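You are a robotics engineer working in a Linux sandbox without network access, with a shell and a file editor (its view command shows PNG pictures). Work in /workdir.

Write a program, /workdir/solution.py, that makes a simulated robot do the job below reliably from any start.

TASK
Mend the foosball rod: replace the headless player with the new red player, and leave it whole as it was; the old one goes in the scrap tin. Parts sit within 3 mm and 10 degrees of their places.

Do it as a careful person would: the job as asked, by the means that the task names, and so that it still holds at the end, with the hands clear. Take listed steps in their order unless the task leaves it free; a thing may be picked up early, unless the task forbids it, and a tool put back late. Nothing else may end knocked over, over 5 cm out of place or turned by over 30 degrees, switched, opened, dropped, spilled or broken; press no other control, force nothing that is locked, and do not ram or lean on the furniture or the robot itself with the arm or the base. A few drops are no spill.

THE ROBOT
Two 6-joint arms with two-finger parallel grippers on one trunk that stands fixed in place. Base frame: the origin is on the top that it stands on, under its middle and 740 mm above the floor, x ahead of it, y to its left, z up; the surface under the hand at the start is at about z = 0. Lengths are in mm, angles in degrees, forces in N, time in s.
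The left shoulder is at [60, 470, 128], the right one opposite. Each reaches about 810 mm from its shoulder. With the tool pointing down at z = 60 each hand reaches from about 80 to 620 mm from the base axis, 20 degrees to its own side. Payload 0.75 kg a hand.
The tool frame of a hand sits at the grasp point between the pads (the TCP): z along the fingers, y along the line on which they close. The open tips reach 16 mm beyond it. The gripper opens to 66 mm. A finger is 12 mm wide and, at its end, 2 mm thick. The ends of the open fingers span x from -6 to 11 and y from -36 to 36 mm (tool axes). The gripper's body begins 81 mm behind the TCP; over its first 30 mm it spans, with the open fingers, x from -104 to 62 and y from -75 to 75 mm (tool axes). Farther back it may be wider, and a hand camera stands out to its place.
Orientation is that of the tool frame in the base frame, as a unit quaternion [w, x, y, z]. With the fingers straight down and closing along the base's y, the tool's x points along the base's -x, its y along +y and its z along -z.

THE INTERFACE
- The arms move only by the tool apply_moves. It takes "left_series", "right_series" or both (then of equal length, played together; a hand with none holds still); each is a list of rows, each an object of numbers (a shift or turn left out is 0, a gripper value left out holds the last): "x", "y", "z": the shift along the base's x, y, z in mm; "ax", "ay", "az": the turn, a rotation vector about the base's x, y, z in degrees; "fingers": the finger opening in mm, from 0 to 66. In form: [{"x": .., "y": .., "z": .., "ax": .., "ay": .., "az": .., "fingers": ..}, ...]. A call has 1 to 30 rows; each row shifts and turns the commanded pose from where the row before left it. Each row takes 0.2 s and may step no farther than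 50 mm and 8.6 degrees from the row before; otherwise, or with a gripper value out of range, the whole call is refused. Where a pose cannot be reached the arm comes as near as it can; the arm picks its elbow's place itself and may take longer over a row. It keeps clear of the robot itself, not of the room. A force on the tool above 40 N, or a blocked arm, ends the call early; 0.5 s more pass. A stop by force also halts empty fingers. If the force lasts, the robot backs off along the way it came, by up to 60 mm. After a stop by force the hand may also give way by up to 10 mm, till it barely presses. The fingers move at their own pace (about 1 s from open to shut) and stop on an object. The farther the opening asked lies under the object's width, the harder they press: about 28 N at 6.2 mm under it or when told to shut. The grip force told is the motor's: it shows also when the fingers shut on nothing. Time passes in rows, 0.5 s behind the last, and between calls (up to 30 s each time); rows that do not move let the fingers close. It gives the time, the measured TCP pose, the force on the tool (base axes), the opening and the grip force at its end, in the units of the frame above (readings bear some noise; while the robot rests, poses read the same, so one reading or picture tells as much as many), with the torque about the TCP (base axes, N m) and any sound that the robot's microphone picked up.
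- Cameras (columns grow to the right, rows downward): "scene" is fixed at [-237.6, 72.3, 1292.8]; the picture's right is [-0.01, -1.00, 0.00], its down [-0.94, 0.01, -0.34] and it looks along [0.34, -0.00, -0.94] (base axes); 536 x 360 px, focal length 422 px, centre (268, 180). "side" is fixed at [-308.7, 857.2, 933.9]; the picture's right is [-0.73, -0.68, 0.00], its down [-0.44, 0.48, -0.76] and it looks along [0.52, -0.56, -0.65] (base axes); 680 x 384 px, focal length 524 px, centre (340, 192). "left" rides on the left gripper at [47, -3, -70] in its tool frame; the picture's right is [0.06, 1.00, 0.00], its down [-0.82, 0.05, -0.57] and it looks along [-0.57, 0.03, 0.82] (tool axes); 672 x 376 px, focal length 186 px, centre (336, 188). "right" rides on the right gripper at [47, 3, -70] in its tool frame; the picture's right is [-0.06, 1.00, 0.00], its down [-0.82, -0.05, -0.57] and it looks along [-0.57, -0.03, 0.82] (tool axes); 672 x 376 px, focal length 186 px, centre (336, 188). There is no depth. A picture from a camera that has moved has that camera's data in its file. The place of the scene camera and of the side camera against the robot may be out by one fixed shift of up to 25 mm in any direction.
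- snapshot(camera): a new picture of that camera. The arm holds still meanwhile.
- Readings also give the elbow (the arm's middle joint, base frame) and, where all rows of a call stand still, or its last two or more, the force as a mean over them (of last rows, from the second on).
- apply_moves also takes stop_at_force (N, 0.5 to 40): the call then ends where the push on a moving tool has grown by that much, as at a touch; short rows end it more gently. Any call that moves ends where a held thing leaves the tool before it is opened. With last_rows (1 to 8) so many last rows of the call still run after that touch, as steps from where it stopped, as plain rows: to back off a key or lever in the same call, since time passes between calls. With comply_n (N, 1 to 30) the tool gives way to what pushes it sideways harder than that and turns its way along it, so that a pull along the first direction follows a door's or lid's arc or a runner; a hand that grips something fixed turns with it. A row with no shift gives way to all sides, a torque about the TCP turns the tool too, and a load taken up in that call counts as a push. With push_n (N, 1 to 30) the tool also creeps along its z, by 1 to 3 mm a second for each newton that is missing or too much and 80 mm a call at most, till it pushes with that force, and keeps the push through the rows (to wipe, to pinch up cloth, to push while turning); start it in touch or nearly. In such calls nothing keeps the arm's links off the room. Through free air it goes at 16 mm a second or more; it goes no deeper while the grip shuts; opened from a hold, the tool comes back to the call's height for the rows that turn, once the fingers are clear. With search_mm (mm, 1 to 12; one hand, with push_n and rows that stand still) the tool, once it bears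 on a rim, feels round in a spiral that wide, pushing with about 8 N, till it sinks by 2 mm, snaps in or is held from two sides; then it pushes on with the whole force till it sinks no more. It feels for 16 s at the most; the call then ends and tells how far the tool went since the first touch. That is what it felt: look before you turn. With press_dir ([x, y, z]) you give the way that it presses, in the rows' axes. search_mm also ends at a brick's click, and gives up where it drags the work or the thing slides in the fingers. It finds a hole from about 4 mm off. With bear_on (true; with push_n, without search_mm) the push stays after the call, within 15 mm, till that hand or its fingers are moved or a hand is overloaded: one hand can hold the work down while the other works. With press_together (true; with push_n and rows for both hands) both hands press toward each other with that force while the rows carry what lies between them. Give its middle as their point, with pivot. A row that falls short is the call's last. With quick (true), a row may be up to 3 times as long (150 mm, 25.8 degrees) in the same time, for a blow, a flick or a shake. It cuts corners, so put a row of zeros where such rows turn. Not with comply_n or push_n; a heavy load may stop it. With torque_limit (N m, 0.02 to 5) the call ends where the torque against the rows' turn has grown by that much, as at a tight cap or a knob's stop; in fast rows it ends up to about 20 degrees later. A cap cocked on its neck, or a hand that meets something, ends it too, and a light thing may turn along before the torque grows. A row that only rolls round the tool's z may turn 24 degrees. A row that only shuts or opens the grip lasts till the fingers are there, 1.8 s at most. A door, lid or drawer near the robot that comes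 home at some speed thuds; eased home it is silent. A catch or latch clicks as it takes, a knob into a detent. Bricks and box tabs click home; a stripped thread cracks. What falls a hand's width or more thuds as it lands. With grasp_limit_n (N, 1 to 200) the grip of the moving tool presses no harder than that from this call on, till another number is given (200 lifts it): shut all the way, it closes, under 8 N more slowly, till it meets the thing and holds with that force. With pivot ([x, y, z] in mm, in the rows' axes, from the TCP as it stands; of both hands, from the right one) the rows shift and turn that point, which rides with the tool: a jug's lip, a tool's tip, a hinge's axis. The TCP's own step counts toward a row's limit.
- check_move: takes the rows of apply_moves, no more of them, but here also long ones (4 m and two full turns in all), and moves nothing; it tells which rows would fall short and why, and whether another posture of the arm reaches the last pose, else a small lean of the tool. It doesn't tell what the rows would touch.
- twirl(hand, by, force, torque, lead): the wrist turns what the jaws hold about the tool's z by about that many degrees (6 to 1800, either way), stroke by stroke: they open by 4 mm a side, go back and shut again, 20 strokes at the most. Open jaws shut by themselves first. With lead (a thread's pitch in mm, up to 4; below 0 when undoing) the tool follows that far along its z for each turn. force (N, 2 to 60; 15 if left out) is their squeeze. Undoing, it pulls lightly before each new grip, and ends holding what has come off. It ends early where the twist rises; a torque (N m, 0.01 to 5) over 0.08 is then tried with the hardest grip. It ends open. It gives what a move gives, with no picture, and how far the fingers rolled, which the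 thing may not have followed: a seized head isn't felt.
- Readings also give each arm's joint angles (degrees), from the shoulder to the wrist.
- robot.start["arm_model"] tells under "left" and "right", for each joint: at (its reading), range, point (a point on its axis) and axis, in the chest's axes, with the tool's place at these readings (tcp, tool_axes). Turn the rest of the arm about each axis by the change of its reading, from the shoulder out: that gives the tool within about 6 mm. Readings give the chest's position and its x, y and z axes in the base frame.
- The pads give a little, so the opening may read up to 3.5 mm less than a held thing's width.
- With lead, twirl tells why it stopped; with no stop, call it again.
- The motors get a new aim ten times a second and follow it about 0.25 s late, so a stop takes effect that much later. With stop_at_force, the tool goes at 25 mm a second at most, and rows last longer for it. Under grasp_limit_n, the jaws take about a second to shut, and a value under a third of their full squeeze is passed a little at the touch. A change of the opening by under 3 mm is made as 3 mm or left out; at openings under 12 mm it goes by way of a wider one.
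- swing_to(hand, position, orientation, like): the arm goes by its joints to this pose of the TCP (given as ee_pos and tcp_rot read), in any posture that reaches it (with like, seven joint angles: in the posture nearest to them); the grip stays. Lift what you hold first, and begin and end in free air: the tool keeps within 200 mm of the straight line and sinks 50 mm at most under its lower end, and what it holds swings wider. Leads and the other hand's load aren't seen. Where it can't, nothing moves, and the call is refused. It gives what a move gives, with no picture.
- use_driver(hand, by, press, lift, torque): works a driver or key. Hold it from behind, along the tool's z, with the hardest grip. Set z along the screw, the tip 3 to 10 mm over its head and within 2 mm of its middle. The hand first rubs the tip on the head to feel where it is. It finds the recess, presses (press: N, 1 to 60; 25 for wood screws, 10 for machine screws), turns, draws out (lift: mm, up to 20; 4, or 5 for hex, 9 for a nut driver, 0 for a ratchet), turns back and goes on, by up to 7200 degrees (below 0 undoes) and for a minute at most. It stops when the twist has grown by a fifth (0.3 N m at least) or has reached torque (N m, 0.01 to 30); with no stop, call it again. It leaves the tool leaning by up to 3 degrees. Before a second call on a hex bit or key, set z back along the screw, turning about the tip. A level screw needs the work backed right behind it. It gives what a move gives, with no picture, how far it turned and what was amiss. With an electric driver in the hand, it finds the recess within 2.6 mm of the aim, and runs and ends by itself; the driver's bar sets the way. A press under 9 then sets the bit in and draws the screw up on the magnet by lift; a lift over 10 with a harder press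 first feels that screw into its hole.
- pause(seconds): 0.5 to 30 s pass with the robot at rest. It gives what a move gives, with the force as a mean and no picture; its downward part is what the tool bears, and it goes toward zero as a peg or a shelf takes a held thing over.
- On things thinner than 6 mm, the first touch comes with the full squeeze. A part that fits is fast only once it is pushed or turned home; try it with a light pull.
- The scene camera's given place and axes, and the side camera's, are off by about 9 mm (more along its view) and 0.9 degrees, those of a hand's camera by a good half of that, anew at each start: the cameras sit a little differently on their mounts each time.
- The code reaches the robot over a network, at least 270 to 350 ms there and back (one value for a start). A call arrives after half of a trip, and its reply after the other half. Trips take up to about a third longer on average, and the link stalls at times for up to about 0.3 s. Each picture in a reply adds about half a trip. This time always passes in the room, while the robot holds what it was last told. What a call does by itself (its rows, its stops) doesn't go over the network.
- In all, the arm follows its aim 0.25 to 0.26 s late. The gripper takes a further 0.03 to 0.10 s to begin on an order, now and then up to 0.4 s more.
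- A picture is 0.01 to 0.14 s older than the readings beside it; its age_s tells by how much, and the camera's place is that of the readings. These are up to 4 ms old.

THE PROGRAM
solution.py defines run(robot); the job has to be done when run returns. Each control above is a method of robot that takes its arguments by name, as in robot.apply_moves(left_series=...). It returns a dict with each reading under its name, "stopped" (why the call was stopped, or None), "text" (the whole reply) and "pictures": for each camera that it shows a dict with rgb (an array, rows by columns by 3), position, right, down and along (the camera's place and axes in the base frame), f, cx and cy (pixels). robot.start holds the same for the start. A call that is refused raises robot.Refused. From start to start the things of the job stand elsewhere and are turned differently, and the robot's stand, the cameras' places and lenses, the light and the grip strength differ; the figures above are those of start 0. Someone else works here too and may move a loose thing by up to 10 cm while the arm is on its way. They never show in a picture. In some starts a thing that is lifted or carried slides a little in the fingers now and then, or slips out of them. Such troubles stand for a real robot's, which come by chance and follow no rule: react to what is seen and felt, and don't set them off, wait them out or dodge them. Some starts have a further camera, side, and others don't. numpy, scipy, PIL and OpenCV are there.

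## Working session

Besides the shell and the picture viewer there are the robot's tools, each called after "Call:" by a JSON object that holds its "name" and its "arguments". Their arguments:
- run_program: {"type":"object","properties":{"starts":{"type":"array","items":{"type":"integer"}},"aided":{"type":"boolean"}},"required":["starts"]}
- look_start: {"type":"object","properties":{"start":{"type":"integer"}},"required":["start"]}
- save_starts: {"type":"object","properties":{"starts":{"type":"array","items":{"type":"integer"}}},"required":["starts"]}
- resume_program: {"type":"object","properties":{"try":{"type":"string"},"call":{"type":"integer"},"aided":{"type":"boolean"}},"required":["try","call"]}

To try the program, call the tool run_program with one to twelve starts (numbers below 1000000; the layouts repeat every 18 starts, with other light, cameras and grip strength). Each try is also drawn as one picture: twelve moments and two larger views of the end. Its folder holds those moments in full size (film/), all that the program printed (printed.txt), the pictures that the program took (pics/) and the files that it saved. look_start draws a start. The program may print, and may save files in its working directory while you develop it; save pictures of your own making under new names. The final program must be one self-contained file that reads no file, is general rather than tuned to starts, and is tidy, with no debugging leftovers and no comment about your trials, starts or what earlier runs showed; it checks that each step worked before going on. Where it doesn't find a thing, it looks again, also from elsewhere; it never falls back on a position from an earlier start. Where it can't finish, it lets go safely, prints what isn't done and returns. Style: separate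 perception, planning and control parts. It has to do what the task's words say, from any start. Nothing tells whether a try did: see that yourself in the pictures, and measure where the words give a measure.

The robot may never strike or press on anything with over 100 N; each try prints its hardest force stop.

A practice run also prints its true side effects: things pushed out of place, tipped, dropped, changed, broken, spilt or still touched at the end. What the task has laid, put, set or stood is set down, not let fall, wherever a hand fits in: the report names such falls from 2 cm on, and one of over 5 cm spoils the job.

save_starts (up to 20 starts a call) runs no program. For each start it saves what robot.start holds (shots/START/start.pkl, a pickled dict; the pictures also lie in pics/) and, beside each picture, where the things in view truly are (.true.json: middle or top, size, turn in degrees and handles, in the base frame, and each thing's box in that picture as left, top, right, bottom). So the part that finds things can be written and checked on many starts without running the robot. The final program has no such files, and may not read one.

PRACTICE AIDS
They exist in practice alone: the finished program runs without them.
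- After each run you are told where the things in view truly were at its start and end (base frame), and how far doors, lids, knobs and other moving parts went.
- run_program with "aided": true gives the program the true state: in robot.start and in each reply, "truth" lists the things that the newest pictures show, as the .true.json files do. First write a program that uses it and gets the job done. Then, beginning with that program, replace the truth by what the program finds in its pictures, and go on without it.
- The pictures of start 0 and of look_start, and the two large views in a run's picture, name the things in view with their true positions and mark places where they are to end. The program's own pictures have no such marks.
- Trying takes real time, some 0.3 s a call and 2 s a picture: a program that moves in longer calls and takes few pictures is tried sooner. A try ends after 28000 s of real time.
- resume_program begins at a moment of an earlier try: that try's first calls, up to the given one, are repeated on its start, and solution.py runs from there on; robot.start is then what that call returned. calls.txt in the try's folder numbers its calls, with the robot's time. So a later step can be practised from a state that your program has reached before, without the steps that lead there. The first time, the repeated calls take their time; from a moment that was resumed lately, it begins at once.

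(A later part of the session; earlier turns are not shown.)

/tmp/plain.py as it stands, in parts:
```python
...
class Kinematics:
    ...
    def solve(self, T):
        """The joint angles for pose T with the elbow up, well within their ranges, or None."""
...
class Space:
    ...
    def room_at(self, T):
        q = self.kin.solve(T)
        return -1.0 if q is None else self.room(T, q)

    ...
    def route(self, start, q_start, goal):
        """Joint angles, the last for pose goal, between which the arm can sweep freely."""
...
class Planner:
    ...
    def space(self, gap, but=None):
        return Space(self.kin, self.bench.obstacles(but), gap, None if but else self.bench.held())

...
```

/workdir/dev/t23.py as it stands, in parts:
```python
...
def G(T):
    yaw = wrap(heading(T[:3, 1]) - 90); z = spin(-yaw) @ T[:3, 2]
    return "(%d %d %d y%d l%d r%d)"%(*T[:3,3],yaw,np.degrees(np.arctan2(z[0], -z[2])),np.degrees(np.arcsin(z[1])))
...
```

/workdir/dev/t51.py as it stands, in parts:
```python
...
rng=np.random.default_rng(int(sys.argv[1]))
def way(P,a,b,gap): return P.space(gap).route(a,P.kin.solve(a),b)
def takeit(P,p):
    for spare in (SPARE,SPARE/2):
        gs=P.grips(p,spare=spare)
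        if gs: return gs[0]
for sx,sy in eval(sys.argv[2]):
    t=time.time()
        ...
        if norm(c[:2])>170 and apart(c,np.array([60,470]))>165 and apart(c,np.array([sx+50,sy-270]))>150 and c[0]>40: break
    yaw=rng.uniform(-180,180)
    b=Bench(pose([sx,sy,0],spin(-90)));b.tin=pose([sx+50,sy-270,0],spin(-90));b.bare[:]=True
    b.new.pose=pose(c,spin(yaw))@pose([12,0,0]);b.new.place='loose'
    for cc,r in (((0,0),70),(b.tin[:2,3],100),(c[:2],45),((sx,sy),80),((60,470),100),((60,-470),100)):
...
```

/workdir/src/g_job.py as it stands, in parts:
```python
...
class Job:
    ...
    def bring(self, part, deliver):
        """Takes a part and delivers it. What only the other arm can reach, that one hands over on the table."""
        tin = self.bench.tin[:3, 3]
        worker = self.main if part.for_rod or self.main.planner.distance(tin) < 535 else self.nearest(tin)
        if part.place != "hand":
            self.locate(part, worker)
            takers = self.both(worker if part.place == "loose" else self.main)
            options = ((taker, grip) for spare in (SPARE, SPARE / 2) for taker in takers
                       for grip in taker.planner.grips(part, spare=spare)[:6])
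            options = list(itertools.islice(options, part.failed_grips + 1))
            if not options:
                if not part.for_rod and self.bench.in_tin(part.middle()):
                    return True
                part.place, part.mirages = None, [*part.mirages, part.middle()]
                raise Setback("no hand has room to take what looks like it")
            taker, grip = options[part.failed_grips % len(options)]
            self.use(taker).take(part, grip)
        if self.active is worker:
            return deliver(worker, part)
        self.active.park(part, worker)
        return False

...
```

```bash
cd /workdir; export OMP_NUM_THREADS=1 OPENBLAS_NUM_THREADS=1; sed -i 's/distance(tin) < 535/distance(tin) < 525/' src/g_job.py; sed -i 's/<535/<525/' dev/t51.py
python3 - <<'E'
s=open('/workdir/dev/t51.py').read()
s=s.replace("for sx,sy in eval(sys.argv[2]):","for sx,sy,*fixed in eval(sys.argv[2]):").replace("    yaw=rng.uniform(-180,180)\n","    yaw=rng.uniform(-180,180)\n    if fixed: c,yaw=np.array([*fixed[:2],0.]),fixed[2]\n")
s=s.replace("def way(P,a,b,gap): return P.space(gap).route(a,P.kin.solve(a),b)","""def way(P,a,b,gap):
    try: return P.space(gap).route(a,P.kin.solve(a),b)
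    except NoWay:
        print('   noway',P.kin.shoulder[1],G(a),'room %.0f'%P.space(gap).room_at(a),G(b),'room %.0f'%P.space(gap).room_at(b), P.kin.solve(a), P.kin.solve(b)); raise""")
open('/workdir/dev/t51.py','w').write(s)
E
timeout 560 python3 dev/t51.py 2 "[(140,100,301,-13,-143)]*3+[(140,100,290,-30,y) for y in (0,90,180)]+[(140,100,260,-20,y) for y in (0,90,180)]+[(190,150,330,20,y) for y in (0,90)]+[(240,200,230,50,y) for y in (0,90)]+[(240,200,330,60,y) for y in (0,90)]"
```

```text
   noway 470.0 (140 100 298 y-89 l0 r0) room 21 (-135 25 90 y-150 l0 r0) room 41 [ 77.81   5.63  69.5   -0.01 104.92 -12.23] [113.68  28.41  75.74  -0.03  75.89 -36.35]
stand 140 100 new 301 -13 y-143: looks4 looks4  FAIL headless player NoWay('there is no free way for the arm') 12s
   noway 470.0 (140 100 298 y-89 l0 r0) room 21 (-135 25 90 y-150 l0 r0) room 41 [ 77.81   5.63  69.5   -0.01 104.92 -12.23] [113.68  28.41  75.74  -0.03  75.89 -36.35]
stand 140 100 new 301 -13 y-143: looks4 looks4  FAIL headless player NoWay('there is no free way for the arm') 14s
   noway 470.0 (140 100 298 y-89 l0 r0) room 21 (-135 25 90 y-150 l0 r0) room 41 [ 77.81   5.63  69.5   -0.01 104.92 -12.23] [113.68  28.41  75.74  -0.03  75.89 -36.35]
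stand 140 100 new 301 -13 y-143: looks4 looks4  FAIL headless player NoWay('there is no free way for the arm') 13s
   noway 470.0 (140 100 298 y-89 l0 r0) room 21 (-135 25 90 y-150 l0 r0) room 41 [ 77.81   5.63  69.5   -0.01 104.92 -12.23] [113.68  28.41  75.74  -0.03  75.89 -36.35]
stand 140 100 new 290 -30 y0: looks4 looks4  FAIL headless player NoWay('there is no free way for the arm') 15s
   noway 470.0 (140 100 298 y-89 l0 r0) room 21 (-135 25 90 y-150 l0 r0) room 41 [ 77.81   5.63  69.5   -0.01 104.92 -12.23] [113.68  28.41  75.74  -0.03  75.89 -36.35]
stand 140 100 new 290 -30 y90: looks4 looks4  FAIL headless player NoWay('there is no free way for the arm') 17s
   noway 470.0 (140 100 298 y-89 l0 r0) room 21 (-135 25 90 y-150 l0 r0) room 41 [ 77.81   5.63  69.5   -0.01 104.92 -12.23] [113.68  28.41  75.74  -0.03  75.89 -36.35]
stand 140 100 new 290 -30 y180: looks4 looks4  FAIL headless player NoWay('there is no free way for the arm') 14s
stand 140 100 new 260 -20 y0: looks4 looks4 00000 ok 8s
stand 140 100 new 260 -20 y90: looks4 looks4 00000 ok 8s
stand 140 100 new 260 -20 y180: looks4 looks4 00000 ok 8s
stand 190 150 new 330 20 y0: looks4 looks3 00000 ok 8s
stand 190 150 new 330 20 y90: looks4 looks3 00000 ok 10s
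stand 240 200 new 230 50 y0: looks4 looks3 00000 ok 7s
stand 240 200 new 230 50 y90: looks4 looks3 00000 ok 8s
stand 240 200 new 330 60 y0: looks4 looks3 00000 ok 7s
stand 240 200 new 330 60 y90: looks4 looks3 00000 ok 9s
```

```bash
cd /workdir && ls && cat dev/build.sh && diff -r src src_v6 | head -60; wc -l src/*.py
```

```text
dev
pics
runs
shots
show_truth.py
solution.py
solution_v6_plain.py.bak
src
src_old
src_v1
src_v2
src_v3
src_v4
src_v5
src_v6
start0
#!/bin/bash
cd /workdir
cat src/[a-g]_*.py > /tmp/plain.py
if [ "$1" = plain ]; then cp /tmp/plain.py solution.py; else cat /tmp/plain.py dev/wrap.py > solution.py; fi
python3 -c "import ast;ast.parse(open('/workdir/solution.py').read())" && wc -l solution.py
diff -r src/g_job.py src_v6/g_job.py
360,361c360
<         tin = self.bench.tin[:3, 3]
<         worker = self.main if part.for_rod or self.main.planner.distance(tin) < 525 else self.nearest(tin)
---
>         worker = self.main if part.for_rod else self.nearest(self.bench.tin[:3, 3])
   186 src/a_geom.py
   188 src/b_shapes.py
   473 src/c_vision.py
   285 src/d_world.py
   335 src/e_plan.py
   209 src/f_control.py
   400 src/g_job.py
  2076 total
```

```bash
cd /workdir && cat dev/t51.py && grep -n "def spots" -A48 src/*.py | head -120
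```

```text
"""whole plan on made-up layouts"""
__name__='x'
exec(open('/workdir/dev/t23.py').read())
rng=np.random.default_rng(int(sys.argv[1]))
def way(P,a,b,gap):
    try: return P.space(gap).route(a,P.kin.solve(a),b)
    except NoWay:
        print('   noway',P.kin.shoulder[1],G(a),'room %.0f'%P.space(gap).room_at(a),G(b),'room %.0f'%P.space(gap).room_at(b), P.kin.solve(a), P.kin.solve(b)); raise
def takeit(P,p):
    for spare in (SPARE,SPARE/2):
        gs=P.grips(p,spare=spare)
        if gs: return gs[0]
for sx,sy,*fixed in eval(sys.argv[2]):
    t=time.time()
    while True:
        d,a=rng.uniform(95,290),rng.uniform(-100,200); c=np.array([sx,sy,0])+spin(a)@[d,0,0]
        if norm(c[:2])>170 and apart(c,np.array([60,470]))>165 and apart(c,np.array([sx+50,sy-270]))>150 and c[0]>40: break
    yaw=rng.uniform(-180,180)
    if fixed: c,yaw=np.array([*fixed[:2],0.]),fixed[2]
    b=Bench(pose([sx,sy,0],spin(-90)));b.tin=pose([sx+50,sy-270,0],spin(-90));b.bare[:]=True
    b.new.pose=pose(c,spin(yaw))@pose([12,0,0]);b.new.place='loose'
    for cc,r in (((0,0),70),(b.tin[:2,3],100),(c[:2],45),((sx,sy),80),((60,470),100),((60,-470),100)):
        b.bare.ravel()[np.linalg.norm(b.cells[:,:2]-cc,axis=1)<r]=False
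    L,R=[Planner(k,b) for k in kins]; line='stand %d %d new %d %d y%d: '%(sx,sy,*c[:2],yaw)
    if L.distance(b.tin[:3,3])<525: R=L
    try:
        for P in (L,R):
            n=sum(P.lookout(b.stand[:3,3],[P.facing()+tt],(z,290,230,170)) is not None for tt,z in ((-45,300),(90,320),(45,295),(0,285)))
            line+='looks%d '%n
        for p in b.stack[:2:-1]:
            g=L.grips(p)[0];grab(p,g);T=next(L.parkings(p,L if p.for_rod else R,b.stand[:3,3]))
            way(L,raised(g.pose,ROD_TOP+22-p.pose[2,3]),backed(T@inv(p.in_hand),55),20); p.pose=T;p.place='loose'
        g=takeit(R,p);grab(p,g);T=R.scrapping(p); way(R,backed(g.pose,55),backed(T@inv(p.in_hand),130),20); p.place='loose';p.pose=T
        for p in [b.new,*b.stack[4:]]:
            for k in range(5):
                g=takeit(L,p); P=L
                if g is None: P=R; g=takeit(R,p)
                grab(p,g)
                if P is L and L.suits_rod(p.kind,p.in_hand): break
                T=next(P.parkings(p,L,p.middle())); way(P,backed(g.pose,55),backed(T@inv(p.in_hand),55),20); p.pose=p.kind.settled(b.ground(apply(T,p.kind.middle)),T[:3,:3]);p.place='loose'
            way(L,backed(g.pose,55),L.at_rod(p,ROD_TOP+24),20); p.pose=raised(b.stand,b.next_seat()); p.place='rod'; line+='%d'%k
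        line+=' ok'
    except Exception as e: line+=' FAIL %s %r'%(p.name,e)
    print(line,'%.0fs'%(time.time()-t),flush=True)
src/e_plan.py:267:    def spots(self, part, taker, near):
src/e_plan.py-268-        """Bare spots on the table near the vice and near a point, handy for this arm and the taker, the best first."""
src/e_plan.py-269-        bench, vice = self.bench, self.bench.stand[:3, 3]
src/e_plan.py-270-        loose = [other.middle() for other in bench.parts("loose")]
src/e_plan.py-271-        shunned = [(other, 105) for other in loose] + [(np.zeros(3), 200), (self.kin.shoulder, 200)]
src/e_plan.py-272-        if taker is self:
src/e_plan.py-273-            shunned.append(((vice + bench.tin[:3, 3]) / 2, 140))  # kept for handing over
src/e_plan.py-274-
src/e_plan.py-275-        def cost(spot):
src/e_plan.py-276-            crowding = sum(max(0.0, radius - apart(spot, other)) for other, radius in shunned) + max(0.0, -spot[0])
src/e_plan.py-277-            stretch = max(abs(planner.distance(spot) - 360) for planner in (self, taker))
src/e_plan.py-278-            way = (bench.from_rod(spot) + apart(spot, near)) / 2
src/e_plan.py-279-            return way + stretch + 1.5 * crowding + 150 * (1 - bench.bare_share(spot, 110))
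src/e_plan.py-280-
src/e_plan.py-281-        spots = [vice + [x, y, 0] for x, y in lattice(*[range(-300, 301, 25)] * 2) if 100 < np.hypot(x, y) < 300]
src/e_plan.py-282-        spots = [spot for spot in spots if bench.bare_share(spot, 35 if part.kind.round else 65) > 0.95
src/e_plan.py-283-                 and max(self.distance(spot), taker.distance(spot)) < 570
src/e_plan.py-284-                 and all(apart(spot, other) > 60 for other in bench.taken + loose)]
src/e_plan.py-285-        return sorted(spots, key=cost)[:40]
src/e_plan.py-286-
src/e_plan.py-287-    def parkings(self, part, taker, near):
src/e_plan.py-288-        """Poses at which to let a held part go on the table, such that the taker gets a good grip on it."""
src/e_plan.py-289-        kind, space, spots, tried = part.kind, self.space(part.grip.gap), self.spots(part, taker, near), []
src/e_plan.py-290-        turns = sorted(range(-150, 181, 30), key=abs)
src/e_plan.py-291-        for lean in self.stances(part):
src/e_plan.py-292-            for (least, limit), spot, turn in itertools.product(((24, 3), (12, 9), (8, np.inf)), spots, turns):
src/e_plan.py-293-                R = tool_axes(self.facing() + turn) @ lean @ part.in_hand[:3, :3]
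src/e_plan.py-294-                T, lying = kind.resting(spot, R), part.for_rod and R[2, 2] < 0.7
src/e_plan.py-295-                if (all(apart(spot, other) > 60 for other in tried)
src/e_plan.py-296-                        and space.room_down_to(T @ inv(part.in_hand)) > least
src/e_plan.py-297-                        and taker.grips(Part(part.name, kind, kind.settled(spot, R), "loose"), limit + 22 * lying)):
src/e_plan.py-298-                    tried.append(spot)
src/e_plan.py-299-                    yield T
src/e_plan.py-300-
src/e_plan.py-301-    def scrapping(self, part):
src/e_plan.py-302-        """The pose at which to let a held part go on the floor of the tin, or None if its grip leaves no room."""
src/e_plan.py-303-        kind, space, tin = part.kind, self.space(part.grip.gap), self.bench.tin
src/e_plan.py-304-        lean, options = next(self.stances(part), np.eye(3)), []
src/e_plan.py-305-        for turn, x in itertools.product(range(-90, 91, 15), (0, -15, 15)):
src/e_plan.py-306-            R = tool_axes(self.outward(tin[:3, 3]) + turn) @ lean @ part.in_hand[:3, :3]
src/e_plan.py-307-            T = kind.resting(apply(tin, [x, 0, TIN_FLOOR]) - R @ (kind.box.mean(axis=0) - kind.middle) * [1, 1, 0], R)
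src/e_plan.py-308-            options.append((min(space.room_down_to(T @ inv(part.in_hand)), 16) - abs(turn) / 45 - abs(x) / 10, T))
src/e_plan.py-309-        merit, T = max(options, key=lambda option: option[0])
src/e_plan.py-310-        return T if merit > 4 else None
src/e_plan.py-311-
src/e_plan.py-312-    # ---- Looking
src/e_plan.py-313-
src/e_plan.py-314-    def lookout(self, target, yaws, heights):
src/e_plan.py-315-        """A pose from which the camera looks down on target, or None."""
```

```bash
cd /workdir && cat src/g_job.py
```

```text
# ======================================================================
# The job
# ======================================================================

class Worker:
    """One arm with its camera, and the steps that it can do."""

    HIGH, MIDDLE, LOW = (320, 290), (220, 290, 170), (130, 170, 230, 290)  # heights of lookouts

    def __init__(self, robot, side, bench):
        self.bench, self.arm = bench, Arm(robot, side)
        self.calibration = Calibration(self.arm.kin)
        self.eye = Eye(robot, self.arm, self.calibration, bench)
        self.planner = Planner(self.arm.kin, bench)
        self.hand = Hand(self.arm, self.calibration, self.planner)
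        self.home, self.opening = pose(self.arm.kin.shoulder + [230, 0, 195], tool_axes(0)), 66.0

    def reach(self, goal):
        """Goes to a pose if there is a way, and tells whether there is. Empty fingers open."""
        try:
            self.hand.travel(goal, fingers=None if self.bench.held() else 66)
        except NoWay:
            return False
        return True

    def go_home(self):
        if not any(self.reach(shifted(self.home, shift)) for shift in ([0, 0, 0], [-40, -60, 0], [-40, 60, 0])):
            raise Setback("the arm finds no way home")

    # ---- Looking for things

    def visit(self, lookouts):
        """Stops at each of these lookouts that the arm can get to."""
        return (lookout for lookout in lookouts if lookout is not None and self.reach(lookout))

    def find_stand(self, guesses, first):
        """Looks at the stand from several sides, which calibrates the hand. Returns the pictures."""
        planner, eye, lower = self.planner, self.eye, () if first else (230, 170)
        lookouts = itertools.chain(planner.lookouts(guesses, self.HIGH + lower, (0, 40, -40)),
                                   planner.lookouts(planner.all_over(), self.HIGH))
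        for _ in self.visit(lookouts):
            views = [eye.snapshot()]
            if eye.meet_stand(views[0], first):
                lookouts = (planner.lookout(self.bench.stand[:3, 3], [planner.facing() + turn], (z, 290, 230, 170))
                            for turn, z in ((-45, 300), (90, 320), (45, 295), (0, 285)))
                views += [eye.look(rough=True) for _ in self.visit(lookouts)]
                if sum(view.anchored for view in views[1:]) >= 2:
                    return views
                self.calibration.restart(self.bench.stand[:3, 3])
        raise Trouble("the rod is nowhere to be seen")

    def roam(self, last, spot):
        """Stops at lookouts round a place, where the fixed cameras hint at what spot finds, and all over."""
        planner = self.planner
        yield from self.visit(planner.lookouts(last, self.MIDDLE, (0, 80, -80)))
        self.go_home()
        yield from self.visit(planner.lookouts(self.eye.hints(spot)[:4], self.MIDDLE))
        yield from self.visit(planner.lookouts(planner.all_over(), self.MIDDLE))

    def find_tin(self):
        last = [] if self.bench.tin is None else [self.bench.tin[:3, 3]]
        stops = self.roam(last, lambda view, others: [spot_tin(view, others)])
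        return any(self.eye.see_tin([self.eye.look()]) for _ in stops)

    def find(self, part):
        """Looks for a lost part, on the rod too if it was lost there."""
        eye, bench, part.place = self.eye, self.bench, None
        if not part.doubtful:
            part.lost_at = part.middle()
        by_rod = bench.from_rod(part.lost_at) < 50
        lookouts = self.planner.lookouts([bench.stand[:3, 3]] if by_rod else [], self.HIGH[::-1], (-20, 50))
        stops = self.roam([part.lost_at], lambda view, others: spot_parts(view, part.kind, others, bench.ground))
        for _ in itertools.chain(self.visit(lookouts), stops):
            view = eye.look()
            if by_rod and view.anchored and eye.see_topmost(view, part) or eye.see_anywhere([view], part):
                return True
        return False

    def examine(self, part):
        """Looks from close by, and from two sides, at a part that was seen from afar."""
        spot = part.middle()
        heights = self.LOW if self.bench.from_rod(spot) < 320 else self.LOW[2:]  # farther out, other things stand
        stops = itertools.islice(self.visit(self.planner.lookouts([spot], heights, (0, 70, -70))), 2)
        views, part.glimpses = [self.eye.look() for _ in stops] + part.glimpses, []
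        if self.eye.see_anywhere(views, part, pool=min) and apart(part.middle(), spot) < 30:
            part.doubtful = False
            return
        part.mirages.append(spot)
        if apart(part.middle(), spot) < 30:
            part.place = None

    # ---- Taking and letting go

    def take(self, part, grip):
        """Closes the fingers on a part."""
        hand, eye, kind = self.hand, self.eye, part.kind
        on_rod, planned, tips = part.place == "rod", part.pose, apply(grip.pose, TIP * UP)[2]

        def aim(first=False):
            view = eye.look()
            seen = eye.see_on_rod(view, part, [planned[2, 3]]) if on_rod else eye.see_in_place(view, part)
            if not seen and (first or not on_rod and eye.misses(view, part)):
                part.place, part.glimpses = None, [view]
                raise Setback("it is not where it was")
            change = step_between(planned, part.pose)
            if norm(change[:3]) > 14 or norm(change[3:]) > 12:
                raise Setback("it has moved")
            return grip.pose if on_rod else part.pose @ grip.on_part

        self.opening = grip.gap
        part.failed_grips += 1
        hand.travel(backed(grip.pose, (ROD_TOP + 30 if on_rod else HOVER) - tips), fingers=grip.gap)
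        goal = aim(first=True)
        if not on_rod:
            hand.move(backed(goal, part.heights()[1] + 5 - tips), 12)
            goal = aim()
        hand.move(goal, 12 if on_rod else 6)
        goal = aim()
        for allowed in (2.5, 4):
            if norm(hand.miss(goal)) > allowed:
                hand.move(goal, 4)
        if norm(hand.miss(goal)) > 4.5:
            raise Setback("the fingers do not get round it")
        in_hand = grip.closed(inv(hand.pose()) @ part.pose)
        if kind.reversible and in_hand[2, 2] > 0:
            in_hand = in_hand @ kind.flip
        hand.fingers(0, 7.0 if kind.soft and not on_rod else 200.0)
        if not (-10 if kind.soft else -3.5) < self.arm.gap - grip.width < 1.5:
            raise Setback("the fingers have missed it")
        part.grip, part.in_hand, part.place, part.failed_grips = grip, in_hand, "hand", 0
        eye.see_held(eye.snapshot(), part, just_taken=True)

    def check_held(self, view, part):
        """Makes sure that a part is still held, and tells whether the picture shows how."""
        if not self.hand.holds():
            raise Setback("it has slipped out")
        return self.eye.see_held(view, part)

    def lift(self, part):
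        self.hand.rise()
        seen = self.check_held(self.eye.look(), part)
        self.hand.rise()
        return seen

    def let_go(self, part):
        part.pose, part.place = self.hand.pose() @ part.in_hand, None
        if lowest_finger(self.hand.pose(), self.arm.gap) < 2.5:  # on the table, it would drag as it opens
            self.hand.move(raised(self.hand.pose(), 2), 4, learn=False)
        self.hand.fingers(self.opening)
        self.hand.rise()

    def recover(self):
        """Finds out whether something is still held, and gets the hand into free air."""
        self.arm.send([], rest=2)
        held = self.bench.held()
        if held and not self.hand.holds():
            self.let_go(held)
        elif not held:
            self.hand.fingers(self.opening)
        self.hand.rise()

    # ---- Delivering: each of these tells whether the part has got there

    def set_down(self, part, T):
        self.hand.touch_down(T @ inv(part.in_hand), 10)
        self.let_go(part)
        part.pose, part.place = part.kind.settled(self.bench.ground(part.middle()), part.pose[:3, :3]), "loose"
        return self.eye.see_in_place(self.eye.look(), part) or self.find(part)

    def lower(self, part):
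        """Lets the held part go on whatever lies right under it."""
        over_rod = self.bench.from_rod(part.middle()) < 20
        ground = self.bench.next_seat() if over_rod else self.bench.ground(part.middle())[2]
        with suppress(Setback):
            goal = self.planner.over_rod(raised(self.hand.pose(), ground - part.heights()[0]))
            self.hand.move(goal, 5, stop_at_force=12)
        self.let_go(part)

    def look_down(self, part):
        """Looks at where the held part is to go, and makes sure that it is still held as planned."""
        view, planned = self.eye.look(), part.in_hand
        self.check_held(view, part)
        slide = step_between(planned, part.in_hand)
        if norm(slide[:3]) > 6 or norm(slide[3:]) > 6:
            raise Setback("it has slid in the fingers")
        return view

    def park(self, part, taker=None):
        """Stands the held part on the table, for this arm or another to take again."""
        self.lift(part)
        for T in itertools.islice(self.planner.parkings(part, (taker or self).planner, part.middle()), 8):
            if self.reach(backed(T @ inv(part.in_hand), HOVER)):
                if self.eye.sees_bare(self.look_down(part), T, part.kind):
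                    return self.set_down(part, T) and part.place == "loose"
                self.bench.taken.append(T[:3, 3])
        raise Trouble(f"there is no room on the table for the {part.name}")

    def scrap(self, part):
        """Sets the held part down in the tin."""
        eye, bench = self.eye, self.bench
        self.lift(part)
        for height in (130, HOVER):
            T, tin = self.planner.scrapping(part), bench.tin
            if T is None:
                self.park(part)
                return False
            self.hand.travel(backed(T @ inv(part.in_hand), height))
            if not (eye.see_tin_in_place(self.look_down(part)) or self.find_tin()):
                raise Trouble("the scrap tin is nowhere to be seen")
            if apart(tin[:3, 3], bench.tin[:3, 3]) > (30 if height > HOVER else 8):
                raise Setback("the tin has moved")
        found = self.set_down(part, T)
        for _ in self.visit(self.planner.lookouts([bench.tin[:3, 3]], self.LOW)):
            if eye.see_tin([eye.look()]):
                break
        return found and bench.in_tin(part.middle())

    def fit(self, part):
        """Threads the held part on the rod and lowers it to its seat."""
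        hand, eye, planner, seat = self.hand, self.eye, self.planner, self.bench.next_seat()
        self.arm.sounds = ""
        if not hand.threaded():
            if not (self.lift(part) and planner.suits_rod(part.kind, part.in_hand)):
                self.park(part)
                return False
            self.thread(part)
        goal = planner.over_rod(planner.at_rod(part, seat))
        hand.touch_down(goal, 1.5 + goal[2, 3] - planner.over_rod(raised(goal, -5))[2, 3])
        self.let_go(part)
        found = eye.see_topmost(eye.look(), part) or self.find(part)
        return found and part.place == "rod" and part.pose[2, 3] < seat + (8 if part.kind is CAP else 4)

    def thread(self, part):
        """Gets the end of the rod into the bore of the held part."""
        hand, eye, planner = self.hand, self.eye, self.planner
        hand.travel(planner.at_rod(part, ROD_TOP + 24))
        for attempt, (x, y) in enumerate([(0, 0), (0, 0), (0, 0), (1.2, 0), (-1.2, 0), (0, 1.2), (0, -1.2)]):
            if not (self.check_held(eye.look(), part) and planner.suits_rod(part.kind, part.in_hand)):
                raise Setback("it has slid in the fingers")
            end = shifted(planner.at_rod(part, ROD_TOP), [x, y, 0])
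            for z in (14, 8, 3):
                hand.move(raised(end, z), 4)
            if apart((hand.pose() @ part.in_hand)[:3, 3], (end @ part.in_hand)[:3, 3]) < min(1.4 + 0.3 * attempt, 2.2):
                for z in (-2, -5, -8):
                    hand.move(raised(end, z), 3, learn=False)
                    if hand.miss(end)[2] - z > 4:
                        break
                self.check_held(eye.snapshot(), part)
                if part.pose[2, 3] < ROD_TOP - 5 and self.bench.from_rod(part.pose[:3, 3]) < 5:
                    return
            hand.move(raised(end, 24), 8)
        raise Setback("it does not go on the rod")

    # ---- Finishing

    def press_home(self, cap):
        """Presses on the cap with the fingertips, and tells whether it has snapped on."""
        hand = self.hand
        if "snap" not in self.arm.sounds:
            place = raised(self.bench.stand, cap.pose[2, 3] + cap.kind.height)[:3, 3]
            top = pose(place, tool_axes(self.planner.facing())) @ pose(-TIP * UP)
            hand.travel(raised(top, 22), fingers=8)
            self.eye.look()
            for z in (10, 4, 0):
                hand.move(raised(top, z), 4, learn=z > 0)
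            hand.press(top, "snap")
            hand.move(raised(top, 25), learn=False)
        return "snap" in self.arm.sounds

    def inspect(self):
        """Tells whether the rod looks whole."""
        lookouts = self.planner.lookouts([self.bench.stand[:3, 3]], self.HIGH, (30, -50, 70))
        return any(self.eye.look().anchored for _ in self.visit(lookouts))


class Job:
    """Strips the rod down to the headless player, scraps that, and builds the rod up with the new one."""

    def __init__(self, robot):
        sightings = [spot_stand(View(picture), WHOLE_ROD) for picture in robot.start["pictures"].values()]
        self.guesses = [seen.pose for seen in sorted(filter(None, sightings), key=lambda seen: -seen.merit)]
        bench = self.bench = Bench(self.guesses[0] if self.guesses else pose(-1000 * UP))
        self.workers = [Worker(robot, side, bench) for side in ("left", "right")]
        self.main = self.active = self.nearest(bench.stand[:3, 3])
        self.shaken = False  # whether the active arm has yet to recover from a setback

        old = next(part for part in bench.stack if part.kind is HEADLESS)
        above = bench.stack[bench.stack.index(old) + 1:]
        self.steps = [
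            ("find the rod, the tin and the new player", self.survey),
            *((f"take the {part.name} off", partial(self.bring, part, Worker.park)) for part in reversed(above)),
            ("put the headless player in the tin", partial(self.bring, old, Worker.scrap)),
            *((f"put the {part.name} on", partial(self.bring, part, Worker.fit)) for part in [bench.new, *above]),
            ("press the cap home", lambda: self.use(self.main).press_home(above[-1])),
            ("check the rod", lambda: self.use(self.main).inspect())]

    def do(self):
        while self.steps:
            self.persist(*self.steps[0])
            self.steps.pop(0)

    def persist(self, name, step, attempts=14):
        """Repeats a step till it says that it is done, and gets the hand clear after each setback."""
        for _ in range(attempts):
            try:
                if self.shaken:
                    self.active.recover()
                self.shaken = False
                if step():
                    return
            except Setback as setback:
                print(f"Trying again to {name}, as {setback}.")
                self.shaken = True
        raise Trouble(f"the tries to {name} keep failing")

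    def nearest(self, spot):
        return min(self.workers, key=lambda worker: worker.planner.distance(spot))

    def both(self, first):
        return sorted(self.workers, key=lambda worker: worker is not first)

    def use(self, worker):
        """Gets a worker ready, and the other one out of its way."""
        if worker is not self.active:
            self.active.go_home()
            self.active = worker
        if not worker.calibration.sights:
            worker.find_stand([self.bench.stand[:3, 3]], first=False)
        return worker

    def survey(self):
        bench, main = self.bench, self.main
        views = main.find_stand([guess[:3, 3] for guess in self.guesses], first=True)
        bench.move_stand(main.calibration.recentre() @ bench.stand)
        views = [main.eye.place_camera(view) for view in (*views, main.eye.first)]
        if not (main.eye.see_tin(views[:-1]) or any(self.use(worker).find_tin() for worker in self.both(main))):
            raise Trouble("the scrap tin is nowhere to be seen")
        bench.chart(views)
        main.eye.see_anywhere(views, bench.new)
        self.locate(bench.new, main)
        return True

    def locate(self, part, worker):
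        """Makes sure of where a part is, with this worker's camera if it reaches there."""
        for _ in range(16):
            if part.place is None:
                if not any(self.use(seeker).find(part) for seeker in self.both(self.active)):
                    break
            elif part.doubtful:
                spot = part.middle()
                self.use(worker if worker.planner.distance(spot) < 620 else self.nearest(spot)).examine(part)
            else:
                return
        raise Trouble(f"the {part.name} is not to be found within reach")

    def bring(self, part, deliver):
        """Takes a part and delivers it. What only the other arm can reach, that one hands over on the table."""
        tin = self.bench.tin[:3, 3]
        worker = self.main if part.for_rod or self.main.planner.distance(tin) < 525 else self.nearest(tin)
        if part.place != "hand":
            self.locate(part, worker)
            takers = self.both(worker if part.place == "loose" else self.main)
            options = ((taker, grip) for spare in (SPARE, SPARE / 2) for taker in takers
                       for grip in taker.planner.grips(part, spare=spare)[:6])
            options = list(itertools.islice(options, part.failed_grips + 1))
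            if not options:
                if not part.for_rod and self.bench.in_tin(part.middle()):
                    return True
                part.place, part.mirages = None, [*part.mirages, part.middle()]
                raise Setback("no hand has room to take what looks like it")
            taker, grip = options[part.failed_grips % len(options)]
            self.use(taker).take(part, grip)
        if self.active is worker:
            return deliver(worker, part)
        self.active.park(part, worker)
        return False

    def withdraw(self):
        """Sets down what is still held, and takes the hand away."""
        worker, held = self.active, self.bench.held
        with suppress(Trouble):
            self.persist("set the held part down", lambda: not held() or worker.park(held()), attempts=3)
        with suppress(Setback):
            if held():
                worker.lower(held())
        with suppress(Setback):
            worker.hand.rise()
            worker.go_home()


def run(robot):
    job = Job(robot)
    try:
        job.do()
    except (Trouble, robot.Refused) as trouble:
        print(f"Stopped, as {trouble}. Not done: {'; '.join(name for name, _ in job.steps)}.")
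    with suppress(robot.Refused):
        job.withdraw()
```

```bash
cd /workdir && dev/build.sh plain && echo "long lines: $(awk 'length > 120' solution.py | wc -l)" && grep -nE "open\(|truth|pickle|imwrite|\.save\(|/workdir|dev/|TODO|debug" solution.py; grep -n "print(" solution.py; head -40 solution.py; python3 -m pyflakes solution.py 2>&1 | head
```

```text
2076 solution.py
long lines: 0
1990:                print(f"Trying again to {name}, as {setback}.")
2074:        print(f"Stopped, as {trouble}. Not done: {'; '.join(name for name, _ in job.steps)}.")
"""Mend the foosball rod: swap the headless player for the new one.

Lengths are in mm and angles in degrees; poses are 4 x 4 matrices.
"""
import itertools
from contextlib import suppress
from functools import partial

import cv2
import numpy as np
from scipy.linalg import block_diag
from scipy.sparse.csgraph import dijkstra
from scipy.spatial import ConvexHull
from scipy.spatial.transform import Rotation


class Setback(Exception):
    """A step has not worked, and may be tried again."""


class NoWay(Setback):
    """The arm cannot get to a pose, and has not moved."""


class Trouble(Exception):
    """The job cannot be finished."""


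RANDOM = np.random.default_rng(0)


# ======================================================================
# Geometry
# ======================================================================

UP = np.array([0.0, 0.0, 1.0])


def pose(p=(0, 0, 0), R=None):
    T = np.eye(4)
python3.13: No module named pyflakes
```

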